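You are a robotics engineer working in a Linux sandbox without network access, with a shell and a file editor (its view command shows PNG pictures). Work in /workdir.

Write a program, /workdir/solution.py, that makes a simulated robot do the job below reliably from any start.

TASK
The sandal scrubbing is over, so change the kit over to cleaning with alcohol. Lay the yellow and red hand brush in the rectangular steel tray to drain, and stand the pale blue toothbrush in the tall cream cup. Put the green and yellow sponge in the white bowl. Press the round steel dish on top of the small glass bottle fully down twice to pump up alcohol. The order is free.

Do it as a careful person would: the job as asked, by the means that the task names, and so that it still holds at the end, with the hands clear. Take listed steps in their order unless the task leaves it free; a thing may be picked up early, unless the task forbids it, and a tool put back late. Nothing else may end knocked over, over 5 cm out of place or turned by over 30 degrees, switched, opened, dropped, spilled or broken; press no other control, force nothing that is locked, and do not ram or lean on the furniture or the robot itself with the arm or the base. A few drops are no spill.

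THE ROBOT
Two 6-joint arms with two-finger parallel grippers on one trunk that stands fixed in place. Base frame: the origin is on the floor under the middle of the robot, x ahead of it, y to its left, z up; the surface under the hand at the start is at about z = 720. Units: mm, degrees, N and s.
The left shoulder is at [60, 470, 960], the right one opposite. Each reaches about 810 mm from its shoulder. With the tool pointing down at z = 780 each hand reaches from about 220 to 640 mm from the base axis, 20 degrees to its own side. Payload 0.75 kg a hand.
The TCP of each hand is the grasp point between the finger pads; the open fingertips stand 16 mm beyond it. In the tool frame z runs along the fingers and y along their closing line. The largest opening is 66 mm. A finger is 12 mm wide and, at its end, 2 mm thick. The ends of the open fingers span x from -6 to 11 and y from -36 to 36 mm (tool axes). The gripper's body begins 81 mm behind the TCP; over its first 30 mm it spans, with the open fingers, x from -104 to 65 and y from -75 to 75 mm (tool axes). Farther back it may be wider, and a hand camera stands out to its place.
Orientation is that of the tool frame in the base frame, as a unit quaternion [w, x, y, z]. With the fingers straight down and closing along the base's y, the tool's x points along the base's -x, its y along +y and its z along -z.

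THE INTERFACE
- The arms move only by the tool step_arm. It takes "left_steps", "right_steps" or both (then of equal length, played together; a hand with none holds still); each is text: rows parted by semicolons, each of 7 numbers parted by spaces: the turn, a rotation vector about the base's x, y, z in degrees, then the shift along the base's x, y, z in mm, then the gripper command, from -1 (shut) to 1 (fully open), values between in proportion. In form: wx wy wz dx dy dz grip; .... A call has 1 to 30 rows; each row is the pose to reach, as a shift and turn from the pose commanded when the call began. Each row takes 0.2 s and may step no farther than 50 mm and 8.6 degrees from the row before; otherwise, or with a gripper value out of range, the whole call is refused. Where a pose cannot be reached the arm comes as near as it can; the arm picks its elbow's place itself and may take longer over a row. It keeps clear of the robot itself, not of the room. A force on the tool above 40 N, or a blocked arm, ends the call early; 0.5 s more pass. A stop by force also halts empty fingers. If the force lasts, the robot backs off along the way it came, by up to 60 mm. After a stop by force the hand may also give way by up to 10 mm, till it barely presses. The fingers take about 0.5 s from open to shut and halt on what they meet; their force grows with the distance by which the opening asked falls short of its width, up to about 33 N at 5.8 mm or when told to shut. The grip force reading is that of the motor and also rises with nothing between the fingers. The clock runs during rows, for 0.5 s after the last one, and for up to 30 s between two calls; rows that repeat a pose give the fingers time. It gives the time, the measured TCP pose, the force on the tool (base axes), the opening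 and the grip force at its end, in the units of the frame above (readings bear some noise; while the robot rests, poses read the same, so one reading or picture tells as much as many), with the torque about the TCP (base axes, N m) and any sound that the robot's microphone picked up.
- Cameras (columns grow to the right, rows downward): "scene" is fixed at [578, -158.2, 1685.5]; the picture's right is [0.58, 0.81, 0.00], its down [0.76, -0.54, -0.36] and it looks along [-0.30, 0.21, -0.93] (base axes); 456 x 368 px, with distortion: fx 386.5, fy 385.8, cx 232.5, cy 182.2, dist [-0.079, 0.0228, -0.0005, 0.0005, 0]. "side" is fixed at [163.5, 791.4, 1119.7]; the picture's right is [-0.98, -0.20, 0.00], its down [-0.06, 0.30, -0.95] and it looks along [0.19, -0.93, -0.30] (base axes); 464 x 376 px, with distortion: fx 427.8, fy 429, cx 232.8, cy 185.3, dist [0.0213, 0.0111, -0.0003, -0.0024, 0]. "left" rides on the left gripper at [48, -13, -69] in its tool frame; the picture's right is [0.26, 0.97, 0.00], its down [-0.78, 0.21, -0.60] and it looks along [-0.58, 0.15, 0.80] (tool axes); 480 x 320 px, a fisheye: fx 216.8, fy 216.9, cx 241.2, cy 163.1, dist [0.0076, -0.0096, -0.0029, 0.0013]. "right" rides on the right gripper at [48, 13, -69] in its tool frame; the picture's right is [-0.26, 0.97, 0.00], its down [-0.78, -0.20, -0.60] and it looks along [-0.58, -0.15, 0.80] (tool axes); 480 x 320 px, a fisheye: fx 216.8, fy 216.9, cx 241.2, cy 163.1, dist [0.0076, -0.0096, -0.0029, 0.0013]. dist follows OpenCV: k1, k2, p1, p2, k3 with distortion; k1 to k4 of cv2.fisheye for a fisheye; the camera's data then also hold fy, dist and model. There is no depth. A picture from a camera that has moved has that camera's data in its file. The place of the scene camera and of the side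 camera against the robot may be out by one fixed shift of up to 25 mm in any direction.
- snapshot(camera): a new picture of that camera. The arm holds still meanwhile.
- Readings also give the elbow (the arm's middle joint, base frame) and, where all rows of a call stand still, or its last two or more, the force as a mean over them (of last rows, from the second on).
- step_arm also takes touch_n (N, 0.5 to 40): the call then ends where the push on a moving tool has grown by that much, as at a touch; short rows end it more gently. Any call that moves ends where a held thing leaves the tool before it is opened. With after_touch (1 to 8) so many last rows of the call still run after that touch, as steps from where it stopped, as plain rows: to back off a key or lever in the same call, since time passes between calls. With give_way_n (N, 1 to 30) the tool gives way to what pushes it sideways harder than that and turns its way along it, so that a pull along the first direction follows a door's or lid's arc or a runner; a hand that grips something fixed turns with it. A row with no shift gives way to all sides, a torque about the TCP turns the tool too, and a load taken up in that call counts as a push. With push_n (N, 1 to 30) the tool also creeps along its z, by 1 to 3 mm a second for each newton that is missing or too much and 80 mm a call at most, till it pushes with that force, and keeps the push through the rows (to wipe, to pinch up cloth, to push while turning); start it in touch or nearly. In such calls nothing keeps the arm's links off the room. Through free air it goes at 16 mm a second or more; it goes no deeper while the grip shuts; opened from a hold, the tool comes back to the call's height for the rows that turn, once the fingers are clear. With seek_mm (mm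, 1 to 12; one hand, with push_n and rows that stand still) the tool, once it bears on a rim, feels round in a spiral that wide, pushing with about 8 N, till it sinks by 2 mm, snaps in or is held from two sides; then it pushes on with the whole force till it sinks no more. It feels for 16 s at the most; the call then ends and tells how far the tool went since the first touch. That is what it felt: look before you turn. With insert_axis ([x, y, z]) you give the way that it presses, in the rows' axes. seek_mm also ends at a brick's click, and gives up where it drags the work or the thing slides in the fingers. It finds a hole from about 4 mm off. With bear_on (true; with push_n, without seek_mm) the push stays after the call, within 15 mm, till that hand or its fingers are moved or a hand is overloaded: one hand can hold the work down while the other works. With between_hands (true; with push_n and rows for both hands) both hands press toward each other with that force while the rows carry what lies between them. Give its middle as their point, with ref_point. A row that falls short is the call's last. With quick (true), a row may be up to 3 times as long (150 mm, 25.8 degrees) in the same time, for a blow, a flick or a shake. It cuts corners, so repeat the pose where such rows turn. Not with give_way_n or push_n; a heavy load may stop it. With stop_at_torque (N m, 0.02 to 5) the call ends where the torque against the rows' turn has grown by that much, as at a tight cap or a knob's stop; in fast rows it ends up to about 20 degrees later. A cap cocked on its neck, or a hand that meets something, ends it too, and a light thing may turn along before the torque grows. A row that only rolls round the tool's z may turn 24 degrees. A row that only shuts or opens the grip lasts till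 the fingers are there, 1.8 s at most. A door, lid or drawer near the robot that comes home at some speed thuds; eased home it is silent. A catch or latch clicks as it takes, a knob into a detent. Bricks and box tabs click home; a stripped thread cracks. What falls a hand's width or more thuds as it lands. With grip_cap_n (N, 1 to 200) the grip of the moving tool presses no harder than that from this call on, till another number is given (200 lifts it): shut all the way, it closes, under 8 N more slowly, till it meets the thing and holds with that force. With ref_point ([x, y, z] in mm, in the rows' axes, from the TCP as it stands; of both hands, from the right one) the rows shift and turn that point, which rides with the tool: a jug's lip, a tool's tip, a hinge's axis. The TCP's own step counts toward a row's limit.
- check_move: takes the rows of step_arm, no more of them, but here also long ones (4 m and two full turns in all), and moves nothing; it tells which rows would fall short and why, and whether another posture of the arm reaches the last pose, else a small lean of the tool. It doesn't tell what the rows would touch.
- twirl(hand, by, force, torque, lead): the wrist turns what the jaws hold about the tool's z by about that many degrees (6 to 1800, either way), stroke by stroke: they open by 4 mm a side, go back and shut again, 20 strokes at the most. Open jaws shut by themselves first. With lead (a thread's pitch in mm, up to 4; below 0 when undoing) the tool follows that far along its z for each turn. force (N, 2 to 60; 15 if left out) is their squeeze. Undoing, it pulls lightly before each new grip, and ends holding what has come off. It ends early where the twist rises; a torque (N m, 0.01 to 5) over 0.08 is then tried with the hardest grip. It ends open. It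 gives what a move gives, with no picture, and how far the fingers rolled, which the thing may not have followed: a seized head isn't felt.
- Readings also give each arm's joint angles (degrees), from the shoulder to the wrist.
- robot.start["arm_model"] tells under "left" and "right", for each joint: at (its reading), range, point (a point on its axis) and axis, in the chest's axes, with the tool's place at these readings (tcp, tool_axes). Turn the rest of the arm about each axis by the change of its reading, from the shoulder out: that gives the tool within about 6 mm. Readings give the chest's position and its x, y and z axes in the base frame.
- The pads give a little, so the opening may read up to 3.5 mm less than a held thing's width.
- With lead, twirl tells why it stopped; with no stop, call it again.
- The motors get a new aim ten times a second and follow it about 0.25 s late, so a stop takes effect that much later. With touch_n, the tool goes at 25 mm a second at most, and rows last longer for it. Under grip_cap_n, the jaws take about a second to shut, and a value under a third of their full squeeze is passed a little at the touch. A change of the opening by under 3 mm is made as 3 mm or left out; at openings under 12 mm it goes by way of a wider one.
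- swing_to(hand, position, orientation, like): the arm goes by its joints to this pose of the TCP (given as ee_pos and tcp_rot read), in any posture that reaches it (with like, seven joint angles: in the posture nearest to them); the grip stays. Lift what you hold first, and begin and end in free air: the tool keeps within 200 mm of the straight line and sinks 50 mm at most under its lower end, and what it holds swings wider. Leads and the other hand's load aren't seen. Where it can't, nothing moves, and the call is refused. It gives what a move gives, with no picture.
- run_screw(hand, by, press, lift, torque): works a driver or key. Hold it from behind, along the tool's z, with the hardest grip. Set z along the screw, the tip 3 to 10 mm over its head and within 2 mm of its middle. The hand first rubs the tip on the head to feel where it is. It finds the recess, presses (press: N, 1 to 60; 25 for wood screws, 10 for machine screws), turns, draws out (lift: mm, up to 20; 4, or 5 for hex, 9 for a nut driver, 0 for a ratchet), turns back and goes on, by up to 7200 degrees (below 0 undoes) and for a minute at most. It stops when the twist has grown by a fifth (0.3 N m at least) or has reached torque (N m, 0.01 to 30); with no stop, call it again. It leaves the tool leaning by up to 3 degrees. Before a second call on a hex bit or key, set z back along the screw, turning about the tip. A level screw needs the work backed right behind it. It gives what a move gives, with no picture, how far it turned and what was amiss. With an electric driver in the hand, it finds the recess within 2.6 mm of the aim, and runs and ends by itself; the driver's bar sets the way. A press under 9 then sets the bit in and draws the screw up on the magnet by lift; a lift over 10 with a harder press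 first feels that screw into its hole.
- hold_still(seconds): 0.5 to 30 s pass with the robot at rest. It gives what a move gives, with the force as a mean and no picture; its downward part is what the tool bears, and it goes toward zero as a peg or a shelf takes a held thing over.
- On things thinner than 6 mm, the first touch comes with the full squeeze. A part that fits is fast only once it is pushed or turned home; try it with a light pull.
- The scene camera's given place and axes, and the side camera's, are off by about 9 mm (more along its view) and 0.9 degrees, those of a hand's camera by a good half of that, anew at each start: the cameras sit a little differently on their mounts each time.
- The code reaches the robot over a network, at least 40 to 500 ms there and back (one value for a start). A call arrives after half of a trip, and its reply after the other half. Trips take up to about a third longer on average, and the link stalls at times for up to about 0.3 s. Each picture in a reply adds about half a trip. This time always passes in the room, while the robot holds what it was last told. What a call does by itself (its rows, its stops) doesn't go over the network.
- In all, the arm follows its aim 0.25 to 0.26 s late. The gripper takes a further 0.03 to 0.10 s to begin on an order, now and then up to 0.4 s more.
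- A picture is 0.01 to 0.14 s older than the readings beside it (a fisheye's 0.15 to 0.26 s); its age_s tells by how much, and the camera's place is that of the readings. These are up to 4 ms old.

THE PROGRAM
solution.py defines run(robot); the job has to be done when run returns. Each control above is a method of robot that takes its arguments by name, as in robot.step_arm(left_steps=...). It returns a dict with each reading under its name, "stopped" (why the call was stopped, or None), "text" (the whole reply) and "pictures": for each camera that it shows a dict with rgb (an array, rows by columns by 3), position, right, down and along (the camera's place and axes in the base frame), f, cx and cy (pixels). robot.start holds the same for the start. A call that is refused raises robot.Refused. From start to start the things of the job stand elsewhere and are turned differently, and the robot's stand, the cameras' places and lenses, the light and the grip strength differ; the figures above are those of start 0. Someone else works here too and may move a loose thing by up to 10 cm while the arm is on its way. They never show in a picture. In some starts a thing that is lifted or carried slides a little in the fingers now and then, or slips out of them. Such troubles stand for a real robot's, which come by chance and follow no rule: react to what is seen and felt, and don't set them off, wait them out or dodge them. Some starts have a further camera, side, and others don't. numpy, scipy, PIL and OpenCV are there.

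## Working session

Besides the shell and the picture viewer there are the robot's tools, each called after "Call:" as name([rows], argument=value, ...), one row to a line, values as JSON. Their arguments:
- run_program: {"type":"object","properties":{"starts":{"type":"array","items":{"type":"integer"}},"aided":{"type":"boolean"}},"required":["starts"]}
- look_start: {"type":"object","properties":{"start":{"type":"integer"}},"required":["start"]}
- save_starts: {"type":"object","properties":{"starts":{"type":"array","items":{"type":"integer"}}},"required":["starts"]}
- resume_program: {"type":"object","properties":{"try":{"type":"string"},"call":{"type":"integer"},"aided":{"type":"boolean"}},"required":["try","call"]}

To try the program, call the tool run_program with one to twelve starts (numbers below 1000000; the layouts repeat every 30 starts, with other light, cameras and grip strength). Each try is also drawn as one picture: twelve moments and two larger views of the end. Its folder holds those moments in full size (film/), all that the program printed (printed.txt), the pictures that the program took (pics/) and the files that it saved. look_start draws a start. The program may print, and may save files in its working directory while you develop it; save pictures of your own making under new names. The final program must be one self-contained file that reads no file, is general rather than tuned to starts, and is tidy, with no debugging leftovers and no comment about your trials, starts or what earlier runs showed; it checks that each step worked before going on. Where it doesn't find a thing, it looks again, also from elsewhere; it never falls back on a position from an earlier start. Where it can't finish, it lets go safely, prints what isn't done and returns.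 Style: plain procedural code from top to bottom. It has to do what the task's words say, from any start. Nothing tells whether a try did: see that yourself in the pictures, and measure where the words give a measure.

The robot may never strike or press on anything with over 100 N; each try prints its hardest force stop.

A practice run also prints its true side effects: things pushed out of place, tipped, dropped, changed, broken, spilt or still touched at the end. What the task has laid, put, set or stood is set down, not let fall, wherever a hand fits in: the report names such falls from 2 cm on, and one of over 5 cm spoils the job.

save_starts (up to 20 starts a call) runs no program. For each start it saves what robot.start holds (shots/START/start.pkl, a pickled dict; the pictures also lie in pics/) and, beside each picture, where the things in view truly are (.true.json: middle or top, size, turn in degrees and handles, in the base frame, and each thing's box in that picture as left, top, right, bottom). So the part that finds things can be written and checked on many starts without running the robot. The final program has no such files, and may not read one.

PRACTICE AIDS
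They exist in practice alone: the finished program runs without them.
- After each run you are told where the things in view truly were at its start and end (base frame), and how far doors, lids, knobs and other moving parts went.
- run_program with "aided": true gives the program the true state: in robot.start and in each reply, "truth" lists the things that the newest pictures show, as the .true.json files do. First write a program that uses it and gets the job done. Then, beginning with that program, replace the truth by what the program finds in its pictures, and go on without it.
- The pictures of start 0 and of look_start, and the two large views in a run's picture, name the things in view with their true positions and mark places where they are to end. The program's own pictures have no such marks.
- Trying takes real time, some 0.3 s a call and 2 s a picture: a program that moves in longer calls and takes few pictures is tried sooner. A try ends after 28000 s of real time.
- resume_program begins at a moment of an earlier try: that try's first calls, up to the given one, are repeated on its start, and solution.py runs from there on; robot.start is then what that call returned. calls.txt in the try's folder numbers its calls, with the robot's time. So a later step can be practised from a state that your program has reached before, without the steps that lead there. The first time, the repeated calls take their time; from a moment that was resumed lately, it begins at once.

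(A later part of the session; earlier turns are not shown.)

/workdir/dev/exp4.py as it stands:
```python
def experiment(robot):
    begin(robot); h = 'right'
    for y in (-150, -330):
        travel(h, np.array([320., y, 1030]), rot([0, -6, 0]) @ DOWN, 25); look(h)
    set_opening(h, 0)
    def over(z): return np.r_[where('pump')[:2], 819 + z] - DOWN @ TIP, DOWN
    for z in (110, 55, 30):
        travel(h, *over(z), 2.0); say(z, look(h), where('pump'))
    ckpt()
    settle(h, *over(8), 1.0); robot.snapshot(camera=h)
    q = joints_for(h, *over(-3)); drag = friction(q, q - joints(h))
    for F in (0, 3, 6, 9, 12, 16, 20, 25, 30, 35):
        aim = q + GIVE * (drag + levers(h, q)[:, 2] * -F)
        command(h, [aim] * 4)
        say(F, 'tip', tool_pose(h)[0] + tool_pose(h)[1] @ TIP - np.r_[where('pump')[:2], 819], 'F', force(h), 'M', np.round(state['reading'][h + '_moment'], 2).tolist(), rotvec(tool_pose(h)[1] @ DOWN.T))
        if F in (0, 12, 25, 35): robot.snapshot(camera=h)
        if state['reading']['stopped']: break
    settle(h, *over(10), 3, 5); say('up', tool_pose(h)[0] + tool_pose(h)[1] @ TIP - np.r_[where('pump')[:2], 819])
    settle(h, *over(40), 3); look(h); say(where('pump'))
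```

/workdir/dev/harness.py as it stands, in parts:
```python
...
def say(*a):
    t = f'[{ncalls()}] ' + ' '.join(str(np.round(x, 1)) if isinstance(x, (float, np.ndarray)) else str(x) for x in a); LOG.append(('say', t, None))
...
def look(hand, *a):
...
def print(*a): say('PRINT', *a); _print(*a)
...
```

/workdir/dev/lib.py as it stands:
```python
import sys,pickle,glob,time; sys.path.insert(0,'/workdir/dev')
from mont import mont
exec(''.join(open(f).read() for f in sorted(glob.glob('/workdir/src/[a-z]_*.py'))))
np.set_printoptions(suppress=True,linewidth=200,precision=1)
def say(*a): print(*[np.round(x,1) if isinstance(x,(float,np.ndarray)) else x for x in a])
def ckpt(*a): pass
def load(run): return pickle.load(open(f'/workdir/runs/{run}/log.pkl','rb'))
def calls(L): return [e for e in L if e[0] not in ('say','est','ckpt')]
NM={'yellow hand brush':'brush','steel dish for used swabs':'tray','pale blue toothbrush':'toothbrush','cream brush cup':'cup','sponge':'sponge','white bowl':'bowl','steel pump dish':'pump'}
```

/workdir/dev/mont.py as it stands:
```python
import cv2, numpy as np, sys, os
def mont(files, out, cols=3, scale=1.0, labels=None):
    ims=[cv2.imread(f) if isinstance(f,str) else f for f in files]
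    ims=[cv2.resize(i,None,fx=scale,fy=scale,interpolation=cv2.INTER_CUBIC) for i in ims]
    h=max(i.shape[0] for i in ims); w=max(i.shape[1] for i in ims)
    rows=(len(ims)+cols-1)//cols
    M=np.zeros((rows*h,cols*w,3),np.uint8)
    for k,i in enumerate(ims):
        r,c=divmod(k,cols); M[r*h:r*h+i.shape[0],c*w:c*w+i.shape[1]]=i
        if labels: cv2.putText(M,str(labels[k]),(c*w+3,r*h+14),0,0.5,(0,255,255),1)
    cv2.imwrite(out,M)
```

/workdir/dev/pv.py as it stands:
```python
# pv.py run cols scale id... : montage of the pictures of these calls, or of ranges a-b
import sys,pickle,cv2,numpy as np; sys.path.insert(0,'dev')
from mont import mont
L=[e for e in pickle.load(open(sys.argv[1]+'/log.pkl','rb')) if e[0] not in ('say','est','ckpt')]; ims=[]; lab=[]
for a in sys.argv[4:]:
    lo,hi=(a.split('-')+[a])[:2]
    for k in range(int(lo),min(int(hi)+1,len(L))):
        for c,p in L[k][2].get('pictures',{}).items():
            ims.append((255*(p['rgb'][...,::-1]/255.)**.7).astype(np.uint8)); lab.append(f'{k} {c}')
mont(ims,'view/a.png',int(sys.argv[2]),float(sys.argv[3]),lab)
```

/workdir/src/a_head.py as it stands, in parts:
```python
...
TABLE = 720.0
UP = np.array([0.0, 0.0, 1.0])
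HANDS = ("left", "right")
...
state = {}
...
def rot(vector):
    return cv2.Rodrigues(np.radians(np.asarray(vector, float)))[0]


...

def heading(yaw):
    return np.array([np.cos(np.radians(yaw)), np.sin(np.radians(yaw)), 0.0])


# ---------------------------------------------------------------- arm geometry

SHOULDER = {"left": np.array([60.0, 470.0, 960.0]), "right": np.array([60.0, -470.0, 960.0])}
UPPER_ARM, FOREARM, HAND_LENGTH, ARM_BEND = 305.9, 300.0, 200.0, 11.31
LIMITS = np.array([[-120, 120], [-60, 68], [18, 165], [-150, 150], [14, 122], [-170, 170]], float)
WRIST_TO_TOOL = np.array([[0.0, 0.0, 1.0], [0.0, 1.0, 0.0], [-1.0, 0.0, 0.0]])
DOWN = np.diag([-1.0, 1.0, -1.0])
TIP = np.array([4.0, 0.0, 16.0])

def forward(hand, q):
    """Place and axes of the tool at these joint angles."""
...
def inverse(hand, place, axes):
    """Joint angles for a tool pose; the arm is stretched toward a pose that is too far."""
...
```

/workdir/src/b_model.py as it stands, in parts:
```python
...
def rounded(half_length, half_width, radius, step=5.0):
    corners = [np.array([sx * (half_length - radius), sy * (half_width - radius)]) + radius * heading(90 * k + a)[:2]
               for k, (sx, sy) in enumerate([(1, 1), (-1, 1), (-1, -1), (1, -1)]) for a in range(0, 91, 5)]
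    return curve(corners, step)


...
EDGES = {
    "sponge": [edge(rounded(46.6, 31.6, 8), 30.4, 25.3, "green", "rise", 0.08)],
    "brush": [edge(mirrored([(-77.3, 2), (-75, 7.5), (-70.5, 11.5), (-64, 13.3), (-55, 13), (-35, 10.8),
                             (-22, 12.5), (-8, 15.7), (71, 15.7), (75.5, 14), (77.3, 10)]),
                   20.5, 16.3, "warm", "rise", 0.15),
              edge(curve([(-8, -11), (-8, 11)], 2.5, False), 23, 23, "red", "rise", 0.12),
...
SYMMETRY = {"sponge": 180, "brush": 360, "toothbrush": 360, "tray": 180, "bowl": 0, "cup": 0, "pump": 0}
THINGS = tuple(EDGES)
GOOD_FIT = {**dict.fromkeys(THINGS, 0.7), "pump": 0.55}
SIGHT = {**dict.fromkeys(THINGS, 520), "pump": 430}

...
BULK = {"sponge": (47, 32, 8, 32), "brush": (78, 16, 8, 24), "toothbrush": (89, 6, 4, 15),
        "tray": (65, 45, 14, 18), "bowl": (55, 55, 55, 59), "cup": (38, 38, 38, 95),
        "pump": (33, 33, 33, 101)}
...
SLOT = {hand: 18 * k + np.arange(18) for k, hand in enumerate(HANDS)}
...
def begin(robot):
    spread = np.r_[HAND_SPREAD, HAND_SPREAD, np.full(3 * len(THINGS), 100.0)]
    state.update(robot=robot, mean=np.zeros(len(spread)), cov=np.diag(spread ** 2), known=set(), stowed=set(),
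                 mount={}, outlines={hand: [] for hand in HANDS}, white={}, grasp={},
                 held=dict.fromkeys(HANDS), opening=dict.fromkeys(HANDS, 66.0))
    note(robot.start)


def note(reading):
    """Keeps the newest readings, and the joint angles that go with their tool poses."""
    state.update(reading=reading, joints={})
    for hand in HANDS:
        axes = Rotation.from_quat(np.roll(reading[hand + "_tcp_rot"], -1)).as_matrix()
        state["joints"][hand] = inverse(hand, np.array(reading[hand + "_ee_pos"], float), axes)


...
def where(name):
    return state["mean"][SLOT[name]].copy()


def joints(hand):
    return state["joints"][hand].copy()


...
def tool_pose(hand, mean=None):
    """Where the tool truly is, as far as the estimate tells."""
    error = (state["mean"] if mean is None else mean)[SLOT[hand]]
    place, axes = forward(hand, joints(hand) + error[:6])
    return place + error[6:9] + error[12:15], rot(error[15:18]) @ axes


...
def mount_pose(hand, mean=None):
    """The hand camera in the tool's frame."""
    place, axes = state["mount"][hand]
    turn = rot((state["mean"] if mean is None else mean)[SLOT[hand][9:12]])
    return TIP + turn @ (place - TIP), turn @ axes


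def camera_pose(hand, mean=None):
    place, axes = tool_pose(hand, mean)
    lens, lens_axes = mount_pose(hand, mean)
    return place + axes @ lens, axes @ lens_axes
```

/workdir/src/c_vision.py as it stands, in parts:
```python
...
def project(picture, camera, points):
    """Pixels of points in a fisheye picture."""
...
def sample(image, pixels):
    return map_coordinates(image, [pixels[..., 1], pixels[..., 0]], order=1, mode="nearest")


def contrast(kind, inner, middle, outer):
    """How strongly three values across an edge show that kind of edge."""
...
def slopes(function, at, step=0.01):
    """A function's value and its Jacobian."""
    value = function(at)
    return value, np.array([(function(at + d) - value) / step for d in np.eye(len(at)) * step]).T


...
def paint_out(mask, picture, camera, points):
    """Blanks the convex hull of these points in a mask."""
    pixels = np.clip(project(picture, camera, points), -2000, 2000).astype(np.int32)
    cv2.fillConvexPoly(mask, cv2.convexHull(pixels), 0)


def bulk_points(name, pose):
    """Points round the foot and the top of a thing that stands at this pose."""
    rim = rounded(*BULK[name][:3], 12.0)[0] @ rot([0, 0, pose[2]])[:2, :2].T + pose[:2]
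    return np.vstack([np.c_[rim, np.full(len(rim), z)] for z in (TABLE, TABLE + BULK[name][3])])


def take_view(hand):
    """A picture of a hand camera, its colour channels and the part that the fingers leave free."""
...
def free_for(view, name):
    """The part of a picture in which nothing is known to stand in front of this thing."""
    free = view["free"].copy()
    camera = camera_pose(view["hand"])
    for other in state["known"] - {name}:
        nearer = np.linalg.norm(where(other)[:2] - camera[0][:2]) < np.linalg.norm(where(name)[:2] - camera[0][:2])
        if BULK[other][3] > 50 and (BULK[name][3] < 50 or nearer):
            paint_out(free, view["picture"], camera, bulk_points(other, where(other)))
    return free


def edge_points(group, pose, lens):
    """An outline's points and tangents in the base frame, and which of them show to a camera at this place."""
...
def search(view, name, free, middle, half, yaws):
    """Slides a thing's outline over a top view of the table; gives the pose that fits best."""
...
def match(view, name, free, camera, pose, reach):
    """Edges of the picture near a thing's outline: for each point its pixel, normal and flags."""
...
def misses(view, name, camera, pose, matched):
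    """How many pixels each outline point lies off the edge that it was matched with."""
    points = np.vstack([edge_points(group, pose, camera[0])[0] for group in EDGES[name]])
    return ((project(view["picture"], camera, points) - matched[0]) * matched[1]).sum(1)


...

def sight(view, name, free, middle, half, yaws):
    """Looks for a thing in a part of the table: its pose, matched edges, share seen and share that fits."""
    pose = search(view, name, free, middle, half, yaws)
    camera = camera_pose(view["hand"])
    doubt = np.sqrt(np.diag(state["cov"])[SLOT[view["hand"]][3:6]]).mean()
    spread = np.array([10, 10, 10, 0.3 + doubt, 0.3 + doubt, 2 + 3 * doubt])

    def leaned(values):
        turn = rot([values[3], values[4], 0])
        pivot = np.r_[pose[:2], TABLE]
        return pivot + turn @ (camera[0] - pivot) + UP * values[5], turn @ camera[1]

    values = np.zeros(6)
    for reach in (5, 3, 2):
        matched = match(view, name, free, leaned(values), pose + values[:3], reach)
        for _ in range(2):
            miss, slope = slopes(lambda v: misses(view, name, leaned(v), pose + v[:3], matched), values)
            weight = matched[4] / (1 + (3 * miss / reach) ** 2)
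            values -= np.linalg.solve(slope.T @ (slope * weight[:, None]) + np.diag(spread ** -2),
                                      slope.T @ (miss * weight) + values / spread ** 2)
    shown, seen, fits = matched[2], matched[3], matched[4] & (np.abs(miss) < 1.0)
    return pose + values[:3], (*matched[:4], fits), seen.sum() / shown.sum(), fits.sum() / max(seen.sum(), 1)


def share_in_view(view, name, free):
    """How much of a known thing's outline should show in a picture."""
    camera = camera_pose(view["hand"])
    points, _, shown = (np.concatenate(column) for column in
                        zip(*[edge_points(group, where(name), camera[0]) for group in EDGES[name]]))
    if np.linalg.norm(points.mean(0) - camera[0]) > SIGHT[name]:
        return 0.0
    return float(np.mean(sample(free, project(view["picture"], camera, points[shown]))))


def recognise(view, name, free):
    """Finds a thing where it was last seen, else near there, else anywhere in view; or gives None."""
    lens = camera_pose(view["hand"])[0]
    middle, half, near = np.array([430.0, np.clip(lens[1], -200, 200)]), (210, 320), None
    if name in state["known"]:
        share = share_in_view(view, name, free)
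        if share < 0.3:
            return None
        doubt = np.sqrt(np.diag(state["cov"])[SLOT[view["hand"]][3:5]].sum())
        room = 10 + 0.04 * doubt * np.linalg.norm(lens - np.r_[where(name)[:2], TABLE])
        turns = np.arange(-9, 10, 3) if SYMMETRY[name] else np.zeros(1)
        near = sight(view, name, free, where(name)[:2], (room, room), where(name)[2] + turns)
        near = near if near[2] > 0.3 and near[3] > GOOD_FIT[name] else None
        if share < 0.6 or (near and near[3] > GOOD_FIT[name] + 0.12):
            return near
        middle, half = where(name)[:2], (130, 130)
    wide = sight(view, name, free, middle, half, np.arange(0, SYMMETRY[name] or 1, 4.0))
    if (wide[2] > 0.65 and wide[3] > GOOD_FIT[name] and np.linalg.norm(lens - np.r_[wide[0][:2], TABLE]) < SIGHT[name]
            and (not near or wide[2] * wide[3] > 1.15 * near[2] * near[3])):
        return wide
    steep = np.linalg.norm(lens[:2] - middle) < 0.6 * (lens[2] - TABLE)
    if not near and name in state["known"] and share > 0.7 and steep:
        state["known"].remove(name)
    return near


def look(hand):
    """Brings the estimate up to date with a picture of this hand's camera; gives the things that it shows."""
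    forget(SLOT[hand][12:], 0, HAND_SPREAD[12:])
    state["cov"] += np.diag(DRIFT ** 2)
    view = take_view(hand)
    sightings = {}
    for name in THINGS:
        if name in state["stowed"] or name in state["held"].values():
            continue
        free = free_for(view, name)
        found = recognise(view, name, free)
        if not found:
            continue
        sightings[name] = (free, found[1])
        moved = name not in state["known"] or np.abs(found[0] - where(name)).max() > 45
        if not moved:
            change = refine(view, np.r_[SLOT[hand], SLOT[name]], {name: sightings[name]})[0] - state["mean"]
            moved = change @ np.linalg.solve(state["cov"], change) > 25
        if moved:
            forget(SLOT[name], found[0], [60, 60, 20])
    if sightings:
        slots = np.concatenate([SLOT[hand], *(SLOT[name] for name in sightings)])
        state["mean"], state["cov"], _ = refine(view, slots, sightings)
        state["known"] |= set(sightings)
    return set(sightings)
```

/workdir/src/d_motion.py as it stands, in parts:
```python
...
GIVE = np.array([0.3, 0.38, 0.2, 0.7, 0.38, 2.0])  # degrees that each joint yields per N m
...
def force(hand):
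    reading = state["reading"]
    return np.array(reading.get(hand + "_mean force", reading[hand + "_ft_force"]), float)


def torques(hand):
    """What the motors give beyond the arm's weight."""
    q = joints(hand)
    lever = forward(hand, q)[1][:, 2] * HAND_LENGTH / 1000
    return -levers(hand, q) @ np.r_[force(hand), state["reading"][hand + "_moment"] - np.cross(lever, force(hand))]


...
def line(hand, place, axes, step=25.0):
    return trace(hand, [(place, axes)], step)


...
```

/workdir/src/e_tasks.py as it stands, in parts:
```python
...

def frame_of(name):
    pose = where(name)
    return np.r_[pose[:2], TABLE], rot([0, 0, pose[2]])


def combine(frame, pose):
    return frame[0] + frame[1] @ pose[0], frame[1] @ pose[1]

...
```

```bash
cd /workdir && cat > dev/replay.py <<'E'
# replays the looks of a run offline
import sys; sys.path.insert(0,'/workdir/dev')
from lib import *
class Fake:
    def snapshot(self,camera): return self.out
def replay(run,upto=10**9,hook=None):
    L=calls(load(run)); rb=Fake(); rb.start=L[0][2]; begin(rb)
    for k,(name,a,out) in enumerate(L[1:upto+1],1):
        if name!='snapshot': note(out)
        elif a['camera'] in HANDS:
            rb.out=out; (hook or (lambda k,h: print(k,look(h))))(k,a['camera'])
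E
cat > /tmp/t.py <<'E'
import sys; sys.path.insert(0,'/workdir/dev')
from replay import *
def hook(k,h):
    v=take_view(h); lens=camera_pose(h)[0]
    for mid,half in (([430.0,np.clip(lens[1],-200,200)],(210,320)),([380,-340],(20,20))):
        s=sight(v,'pump',v['free'],np.array(mid),half,[0]); print(k,s[0],round(s[2],2),round(s[3],2),lens)
    look(h)
replay('008_start1',5,hook)
E
python3 /tmp/t.py; python3 dev/pv.py runs/008_start1 2 1.5 1-5
```

```text
2 [ 389.4 -330.9   -1.4] 1.0 0.64 [ 259.1 -136.2 1100.5]
2 [ 389.5 -330.9   -1.1] 1.0 0.64 [ 259.1 -136.2 1100.5]
4 [ 382.5 -331.8    1.3] 1.0 0.51 [ 255.5 -315.6 1107.9]
4 [ 382.5 -331.8    1.3] 1.0 0.51 [ 255.5 -315.6 1107.9]
```

View /workdir/view/a.png

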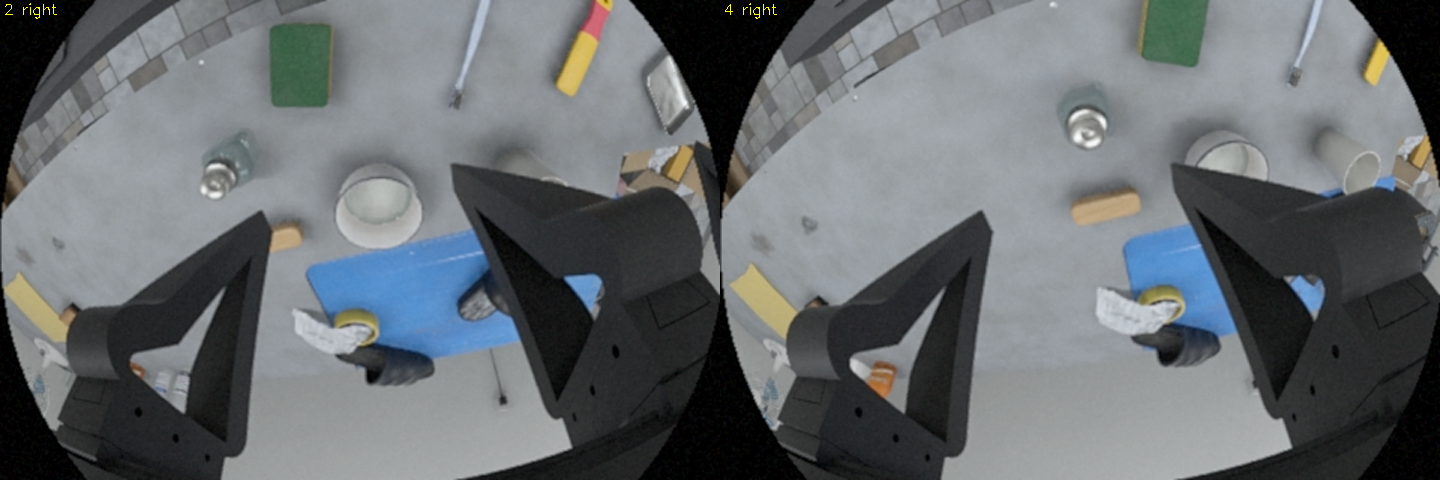

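```bash
cd /workdir && cat dev/ctl.py | head -30; cat > /tmp/t.py <<'E'
import sys; sys.path.insert(0,'/workdir/dev')
from replay import *
for run in ('008_start3',):
    L=calls(load(run)); rb=Fake(); rb.start=L[0][2]; begin(rb); h='right'
    P,A=forward(h,joints(h))
    for k,(name,a,out) in enumerate(L[1:],1):
        if name!='step_arm' or 'right_steps' not in a: continue
        row=np.array(a['right_steps'].split(';')[-1].split(),float)
        inf0=joints(h)+GIVE*torques(h)
        P0,A0=forward(h,inf0); sent=inverse(h,P0+row[3:6],rot(row[:3])@A0)
        P=P+row[3:6]; A=rot(row[:3])@A
        note(out); q=joints(h); inf=q+GIVE*torques(h)
        np.set_printoptions(precision=2)
        print(k,'tracked-q',inverse(h,P,A)-q,'inferred-q',inf-q,'sent-q',sent-q,force(h).round(0))
print(L[25][2]['text'])
E
python3 /tmp/t.py
```

```text
from lib import *
np.set_printoptions(precision=2)
D=[e[2] for r in sys.argv[1:] for e in load(r) if e[0]=='est' and e[1]=='follow' and len(e[2]['path'])<=2]
want=np.array([d['path'][-1]-d['q'] for d in D]); got=np.array([d['q1']-d['q'] for d in D]); t0=np.array([d['t'] for d in D]); t1=np.array([d['t1'] for d in D]); Q=np.array([d['q'] for d in D])
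E=np.array([forward(d['hand'],d['q1'])[0]-forward(d['hand'],d['path'][-1])[0] for d in D]); E0=np.array([forward(d['hand'],d['q'])[0]-forward(d['hand'],d['path'][-1])[0] for d in D])
for lo,hi in ((20,60),(60,80),(80,105),(105,160)):
    k=(Q[:,2]>lo)&(Q[:,2]<hi); print(lo,hi,k.sum(),'before',np.sqrt((E0[k]**2).mean(0)),'after',np.sqrt((E[k]**2).mean(0)))
img=np.full((800,1800,3),255,np.uint8)
for j in range(6):
    for w,g,t,tt in zip(want[:,j],got[:,j],t0[:,j],t1[:,j]):
        c=(0,0,255) if t*w>0 else (255,0,0)
        cv2.circle(img,(int(150+300*j+np.clip(w*110,-145,145)),int(200-(g-w)*250)),2,c,-1)
        cv2.circle(img,(int(150+300*j+np.clip(w*110,-145,145)),int(600-tt*[200,40,60,800,300,1000][j])),2,c,-1)
    for y in (200,600): cv2.drawMarker(img,(150+300*j,y),(0,0,0),0,290)
cv2.imwrite('/workdir/view/a.png',img)
F=np.array([friction(d['path'][-1],w) for d,w in zip(D,want)])
for j in range(6):
    k=abs(want[:,j])>(0.6 if j==1 else 0.08); X=np.c_[F[k,j],-t0[k,j],want[k,j],np.ones(k.sum())]; c=np.linalg.lstsq(X,(got-want)[k,j],rcond=None)[0]
    print(j,k.sum(),'excess give on friction, on t0, slope, const',c,'sd',np.std((got-want)[k,j]).round(2),'->',np.std((got-want)[k,j]-X@c).round(2))
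1 tracked-q [-0.11 -1.25  0.92 -0.36 -0.6  -0.12] inferred-q [-0.06 -1.29  0.31 -0.06 -0.17 -0.14] sent-q [-0.28 -1.06  1.03 -0.32 -0.64 -0.19] [11. 16.  6.]
3 tracked-q [ 0.46  0.05  0.82 -0.86 -1.18  0.81] inferred-q [-0.09 -0.99  0.29  0.07 -0.17 -0.02] sent-q [ 0.52 -0.05  0.27 -0.5  -0.6   0.79] [11.  7.  5.]
5 tracked-q [ 0.5   0.57  0.54 -0.67 -0.84  0.77] inferred-q [-0.03 -0.43  0.21 -0.06 -0.17  0.03] sent-q [-0.04 -0.48  0.02  0.26  0.17 -0.04] [6. 4. 4.]
6 tracked-q [ 0.64  1.11 -0.57 -0.74 -0.18  0.74] inferred-q [ 0.02  0.6  -0.32 -0.05  0.07  0.02] sent-q [ 0.33 -0.1  -0.03 -0.19 -0.16  0.23] [-11.  -7.  -2.]
7 tracked-q [ 0.42  0.55 -0.56 -0.69 -0.    0.81] inferred-q [ 0.12 -0.18 -0.2  -0.05  0.02 -0.04] sent-q [-0.19  0.04 -0.32  0.    0.25  0.1 ] [-3. -3. -3.]
9 tracked-q [-0.08  1.2  -0.27 -0.5  -0.47  0.26] inferred-q [-0.17  0.57  0.25  0.05  0.05  0.04] sent-q [-0.4   0.4   0.19  0.21 -0.48 -0.76] [0. 2. 4.]
10 tracked-q [ 0.02  0.67 -0.64 -0.66 -0.06  0.4 ] inferred-q [-0.05 -0.33  0.27  0.04 -0.16  0.  ] sent-q [-0.07  0.05 -0.13 -0.11  0.49  0.18] [8. 6. 2.]
12 tracked-q [ 0.23  1.49 -0.83 -0.75 -0.29  0.86] inferred-q [-0.03  0.69  0.2  -0.07 -0.13 -0.1 ] sent-q [ 0.16  0.47  0.14 -0.03 -0.45  0.42] [-0.  0.  5.]
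14 tracked-q [ 0.36  1.53 -0.61 -0.79 -0.32  0.92] inferred-q [-0.01  0.45  0.29 -0.02 -0.18  0.02] sent-q [ 0.11  0.74  0.43 -0.07 -0.2  -0.1 ] [4. 2. 5.]
15 tracked-q [ 0.47  1.02 -0.53 -1.   -0.34  1.14] inferred-q [-0.13  0.11  0.29  0.04 -0.16  0.08] sent-q [ 0.09 -0.06  0.36 -0.21 -0.18  0.22] [5. 4. 3.]
17 tracked-q [ 0.47  2.14 -1.08 -0.77  0.25  0.87] inferred-q [ 0.14  1.42  0.37 -0.03 -0.07  0.04] sent-q [-0.12  1.22 -0.22  0.27  0.39 -0.2 ] [-0. -2.  9.]
19 tracked-q [ 0.39  2.32 -1.42 -0.94  0.56  0.98] inferred-q [-0.05  1.85  0.03  0.07  0.12  0.17] sent-q [ 0.07  1.61  0.03 -0.2   0.23  0.15] [-11.  -7.   8.]
20 tracked-q [ 0.44  2.4  -1.06 -1.02  0.42  0.77] inferred-q [ 0.06  1.93  0.17 -0.11  0.13 -0.17] sent-q [-0.01  1.94  0.38 -0.02 -0.01 -0.03] [-9. -6.  9.]
21 tracked-q [ 0.32  2.72 -0.59 -0.81  0.33  0.8 ] inferred-q [ 0.08  1.92  0.76 -0.09 -0.18 -0.05] sent-q [-0.06  2.25  0.64  0.1   0.02 -0.15] [ 5.  2. 14.]
22 tracked-q [ 0.2   3.39 -0.68 -0.69  0.73  0.75] inferred-q [-0.07  2.62  0.61  0.    0.08 -0.02] sent-q [-0.04  2.61  0.67  0.03  0.21 -0.09] [-4. -2. 15.]
24 tracked-q [ 0.36  3.83 -0.39 -0.93  0.91  0.96] inferred-q [-0.01  3.18  1.19  0.03  0.12 -0.02] sent-q [ 0.09  3.07  0.9  -0.24  0.26  0.2 ] [ 4.  3. 19.]
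25 tracked-q [ 0.44  4.14 -0.13 -1.09  0.65  0.97] inferred-q [ 0.05  3.67  0.95 -0.08  0.19 -0.07] sent-q [ 0.07  3.5   1.45 -0.14 -0.16  0.01] [-4. -3. 20.]
26 tracked-q [ 0.45  4.82  0.52 -1.07  0.49  0.99] inferred-q [ 0.06  4.83  2.06 -0.09 -0.22 -0.11] sent-q [ 0.06  4.37  1.59 -0.07  0.03 -0.05] [14.  8. 33.]
28 tracked-q [ 0.54  5.55  0.33 -0.91  0.31  0.83] inferred-q [ 0.15  5.65  2.45 -0.04  0.11 -0.04] sent-q [ 0.15  5.56  1.87  0.06 -0.4  -0.26] [15.  8. 36.]
29 tracked-q [ 0.22  2.42  1.75 -0.88  0.94  0.76] inferred-q [-0.13 -1.09 -0.11 -0.03  0.01 -0.03] sent-q [-0.17  1.99  4.22  0.05  0.91 -0.13] [ 4.  4. -5.]
30 tracked-q [ 0.33  5.61  1.05 -0.96  0.14  0.94] inferred-q [-0.01  0.82 -0.15 -0.04  0.17 -0.06] sent-q [-0.02  0.83  0.35 -0.18 -0.68  0.2 ] [-9. -5.  2.]
31 tracked-q [ 0.45  4.74  1.3  -1.09  0.01  1.15] inferred-q [ 0.01  0.09  0.29  0.03 -0.17  0.08] sent-q [ 0.12 -0.03  0.09 -0.16  0.02  0.11] [6. 4. 3.]
32 tracked-q [ 0.56  3.4   1.28 -1.11  0.55  1.06] inferred-q [ 0.12 -1.13 -0.34 -0.04  0.12 -0.02] sent-q [ 0.11 -0.57 -0.69 -0.05  0.66  0.09] [ 0. -1. -8.]
time: 40.7
left_ee_pos: [351.6, 227.6, 1078.3]
left_tcp_rot: [-0.005, 0.0, 1.0, 0.003]
left_ft_force: [0.5, -0.4, 0.9]
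left_mean force: [-0.19, 0.45, -0.13]
left_moment: [-0.02, -0.01, 0.03]
left_width: 66.0
left_grasp_force: 0.0
left_joint angles: [39.6, 4.4, 0.0, 81.1, 0.2, 95.2, 39.6]
left_elbow: [124.0, 416.9, 1254.0]
right_ee_pos: [433.9, -237.6, 828.6]
right_tcp_rot: [0.01, -0.023, 1.0, 0.006]
right_ft_force: [-4.7, -3.2, 20.7]
right_mean force: [-3.5, -2.56, 20.34]
right_moment: [0.37, -0.37, -0.03]
right_width: 0.0
right_grasp_force: 23.4
right_joint angles: [31.9, 27.1, 0.0, 97.8, 0.0, 53.8, 29.2]
right_elbow: [220.9, -369.9, 1200.1]
right joints allow a turn about the tool's z of: [140.0, -200.0]
chest position: [-0.3, 0.2, 959.9]
chest axes: [[1.0, 0.0, 0.0001], [0.0, 1.0, -0.0002], [-0.0001, 0.0002, 1.0]]
```

```bash
cd /workdir && python3 - <<'E'
import re
p='src/a_head.py'; s=open(p).read()
s=s.replace('''def heading(yaw):
    return np.array([np.cos(np.radians(yaw)), np.sin(np.radians(yaw)), 0.0])
''','''def heading(yaw):
    return np.array([np.cos(np.radians(yaw)), np.sin(np.radians(yaw)), 0.0])


def combine(frame, pose):
    """A pose (place, axes) that is given within a frame, as seen from outside it."""
    return frame[0] + frame[1] @ pose[0], frame[1] @ pose[1]


def invert(pose):
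    return -pose[0] @ pose[1], pose[1].T
''')
open(p,'w').write(s)

p='src/b_model.py'; s=open(p).read()
s=s.replace('''                 mount={}, outlines={hand: [] for hand in HANDS}, white={}, grasp={},
''','''                 hints={}, mount={}, outlines={hand: [] for hand in HANDS}, white={}, grasp={}, strokes=0,
''')
s=s.replace('''def joints(hand):
''','''def frame_of(name):
    pose = where(name)
    return np.r_[pose[:2], TABLE], rot([0, 0, pose[2]])


def joints(hand):
''')
s=s.replace('''THINGS = tuple(EDGES)
''','''THINGS = tuple(EDGES)
GOAL = {"brush": "tray", "sponge": "bowl", "toothbrush": "cup"}
''')
s=s.replace('''    place, axes = tool_pose(hand, mean)
    lens, lens_axes = mount_pose(hand, mean)
    return place + axes @ lens, axes @ lens_axes
''','''    return combine(tool_pose(hand, mean), mount_pose(hand, mean))
''')
open(p,'w').write(s)

p='src/c_vision.py'; s=open(p).read()
s=s.replace('''def bulk_points(name, pose):
    """Points round the foot and the top of a thing that stands at this pose."""
    rim = rounded(*BULK[name][:3], 12.0)[0] @ rot([0, 0, pose[2]])[:2, :2].T + pose[:2]
    return np.vstack([np.c_[rim, np.full(len(rim), z)] for z in (TABLE, TABLE + BULK[name][3])])
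''','''def bulk_points(name, frame):
    """Points round the foot and the top of a thing that has this frame."""
    rim = rounded(*BULK[name][:3], 12.0)[0]
    return frame[0] + np.vstack([np.c_[rim, np.full(len(rim), z)] for z in (0, BULK[name][3])]) @ frame[1].T
''')
s=s.replace('''bulk_points(other, where(other)))
    return free
''','''bulk_points(other, frame_of(other)))
    hand = view["hand"]
    if state["held"][hand]:
        paint_out(free, view["picture"], mount_pose(hand),
                  bulk_points(state["held"][hand], invert(state["grasp"][hand])))
    return free
''')
old=s[s.index('def sight(view'):s.index('def share_in_view')]
new='''def align(view, name, free, placing, spread):
    """Fits the few values by which placing() gives a camera and a thing's pose.

    Gives them, the matched edges, the share of the outline that is seen and the share of that which fits."""
    values, spread = np.zeros(len(spread)), np.array(spread, float)
    for reach in (5, 3, 2):
        matched = match(view, name, free, *placing(values), reach)
        for _ in range(2):
            miss, slope = slopes(lambda v: misses(view, name, *placing(v), matched), values)
            weight = matched[4] / (1 + (3 * miss / reach) ** 2)
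            values -= np.linalg.solve(slope.T @ (slope * weight[:, None]) + np.diag(spread ** -2),
                                      slope.T @ (miss * weight) + values / spread ** 2)
    shown, seen, fits = matched[2], matched[3], matched[4] & (np.abs(miss) < 1.0)
    return values, (*matched[:4], fits), seen.sum() / max(shown.sum(), 1), fits.sum() / max(seen.sum(), 1)


def sight(view, name, free, middle, half, yaws):
    """Looks for a thing in a part of the table: its pose, matched edges, share seen and share that fits."""
    pose = search(view, name, free, middle, half, yaws)
    lens, lens_axes = camera_pose(view["hand"])
    pivot = np.r_[pose[:2], TABLE]

    def placing(values):
        leaned = combine((pivot + UP * values[5], rot([values[3], values[4], 0])), (lens - pivot, lens_axes))
        return leaned, pose + values[:3]

    doubt = np.sqrt(np.diag(state["cov"])[SLOT[view["hand"]][3:6]]).mean()
    values, *rest = align(view, name, free, placing, [10, 10, 10, 0.3 + doubt, 0.3 + doubt, 2 + 3 * doubt])
    return pose + values[:3], *rest


'''
s=s.replace(old,new)
s=s.replace('''    steep = np.linalg.norm(lens[:2] - middle) < 0.6 * (lens[2] - TABLE)
    if not near and name in state["known"] and share > 0.7 and steep:
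        state["known"].remove(name)
    return near
''','''    steep = np.linalg.norm(lens[:2] - middle) < 0.6 * (lens[2] - TABLE)
    if not near and name in state["known"] and share > 0.7 and steep:
        state["known"].remove(name)
        state["hints"][name] = (GOOD_FIT[name], middle)
    if not near and wide[2] * wide[3] > state["hints"].get(name, [0.6 * GOOD_FIT[name]])[0]:
        state["hints"][name] = (wide[2] * wide[3], wide[0][:2])
    return near


def slipped(grasp, slip):
    """A grasp after the thing has slid between the pads, along and up, and turned about their closing line."""
    place, axes = grasp
    turned = rot([0, slip[2], 0]) @ axes
    return place + (axes - turned) @ TIP + [slip[0], 0, slip[1]], turned


def sight_held(view):
    """Measures anew how the held thing lies in the fingers; tells whether the picture shows it."""
    hand, picture = view["hand"], view["picture"]
    name, grasp, mount = state["held"][hand], state["grasp"][hand], mount_pose(hand)

    def placing(slip):
        return combine((UP * TABLE, np.eye(3)), combine(slipped(grasp, slip), mount)), np.zeros(3)

    slips = np.array([*product(range(-24, 25, 3), range(-8, 17, 4), range(-40, 41, 5))], float)
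    cameras = [placing(slip)[0] for slip in slips]
    scores = -0.5 * np.linalg.norm(slips / [6, 6, 10], axis=1)
    for group in EDGES[name]:
        points, tangents, _ = edge_points(group, np.zeros(3), placing(np.zeros(3))[0][0])
        across = 2.0 * np.cross(tangents, UP)
        pixels = np.array([project(picture, camera, np.array([points - across, points + across])) for camera in cameras])
        inner, outer = sample(view["channels"][group["channel"]], pixels).swapaxes(0, 1)
        strength = np.clip(contrast(group["kind"], inner, None, outer) / group["least"] - 0.5, 0, 1)
        scores += ((strength - 0.35) * sample(view["free"], pixels).min(1)).sum(1)
    slip = slips[scores.argmax()]
    more, _, share, fit = align(view, name, view["free"], lambda values: placing(slip + values), [4, 4, 5])
    say('held', name, slip, slip + more, round(share, 2), round(fit, 2))
    if share < 0.2 or fit < 0.5:
        return False
    state["grasp"][hand] = slipped(grasp, slip + more)
    return True
''')
s=s.replace('''    sightings = {}
    for name in THINGS:
        if name in state["stowed"] or name in state["held"].values():
            continue
''','''    in_hand = {state["held"][hand]} if state["held"][hand] and sight_held(view) else set()
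    sightings = {}
    for name in THINGS:
        if name in state["stowed"] or name in state["held"].values():
            continue
''')
s=s.replace('''        state["known"] |= set(sightings)
    return set(sightings)''','''        state["known"] |= set(sightings)
    state["view"] = view
    return set(sightings) | in_hand''')
open(p,'w').write(s)
E
cat > /tmp/t.py <<'E'
import sys; sys.path.insert(0,'/workdir/dev')
from replay import *
LL=load('005_start0'); est=[e[2] for e in LL if e[0]=='est' and e[1] in HANDS]; n=[0]
def hook(k,h):
    e=est[n[0]]; n[0]+=1
    if k>60 and e['held'][h]!=state['held'][h]:
        state['held'][h]=e['held'][h]; state['grasp'][h]=e['grasp'][h]; state['known'].discard(e['held'][h])
    t=time.time(); s=look(h)
    if k>85: print(k,s,round(time.time()-t,1))
    if k==110: state['stowed'].add('brush')
replay('005_start0',160,hook)
E
python3 /tmp/t.py
```

```text
held sponge [-15.  -8. -40.] [-15.  -8. -40.] 0.1 0.0
held sponge [-18.  -8.  40.] [-18.  -8.  40.] 0.6 0.0
88 {'brush'} 0.2
held brush [0. 0. 0.] [ 0.3 -0.6  0.5] 0.5 0.7
90 {'brush'} 0.4
held brush [0. 0. 0.] [-0.  -0.   0.1] 0.5 0.7
92 {'cup', 'tray', 'brush'} 0.5
held brush [-3.  4.  0.] [-0.   0.2 -0.1] 0.5 0.8
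97 {'brush'} 0.3
held brush [-3.  4.  0.] [ 0.  -0.1 -0. ] 0.5 0.8
100 {'tray', 'brush'} 0.4
held brush [0. 0. 0.] [-0.1 -0.2  0.6] 0.5 0.8
107 {'brush'} 0.4
held brush [0. 0. 0.] [-0.   0.6  0.7] 0.8 0.6
110 {'brush'} 0.4
113 {'tray'} 0.3
120 {'cup', 'toothbrush'} 0.4
123 {'toothbrush'} 0.4
129 {'bowl', 'toothbrush'} 0.4
137 {'toothbrush'} 0.2
held toothbrush [ 9.  0. 10.] [ 3.6 -4.   6.2] 0.4 1.0
139 {'toothbrush'} 0.3
held toothbrush [ 3. -4. 10.] [ 0.5 -2.2  2.5] 0.4 0.9
141 {'pump', 'bowl', 'toothbrush'} 0.8
held toothbrush [-3.  0. 10.] [-3.2 -0.1  9.5] 0.4 0.2
148 set() 0.3
held toothbrush [12. 16. 40.] [13.5 18.3 41. ] 0.6 0.1
154 set() 0.3
held toothbrush [ 3. -4. 10.] [ 0.8 -2.7  3.8] 0.4 0.6
158 {'cup', 'toothbrush'} 0.4
```

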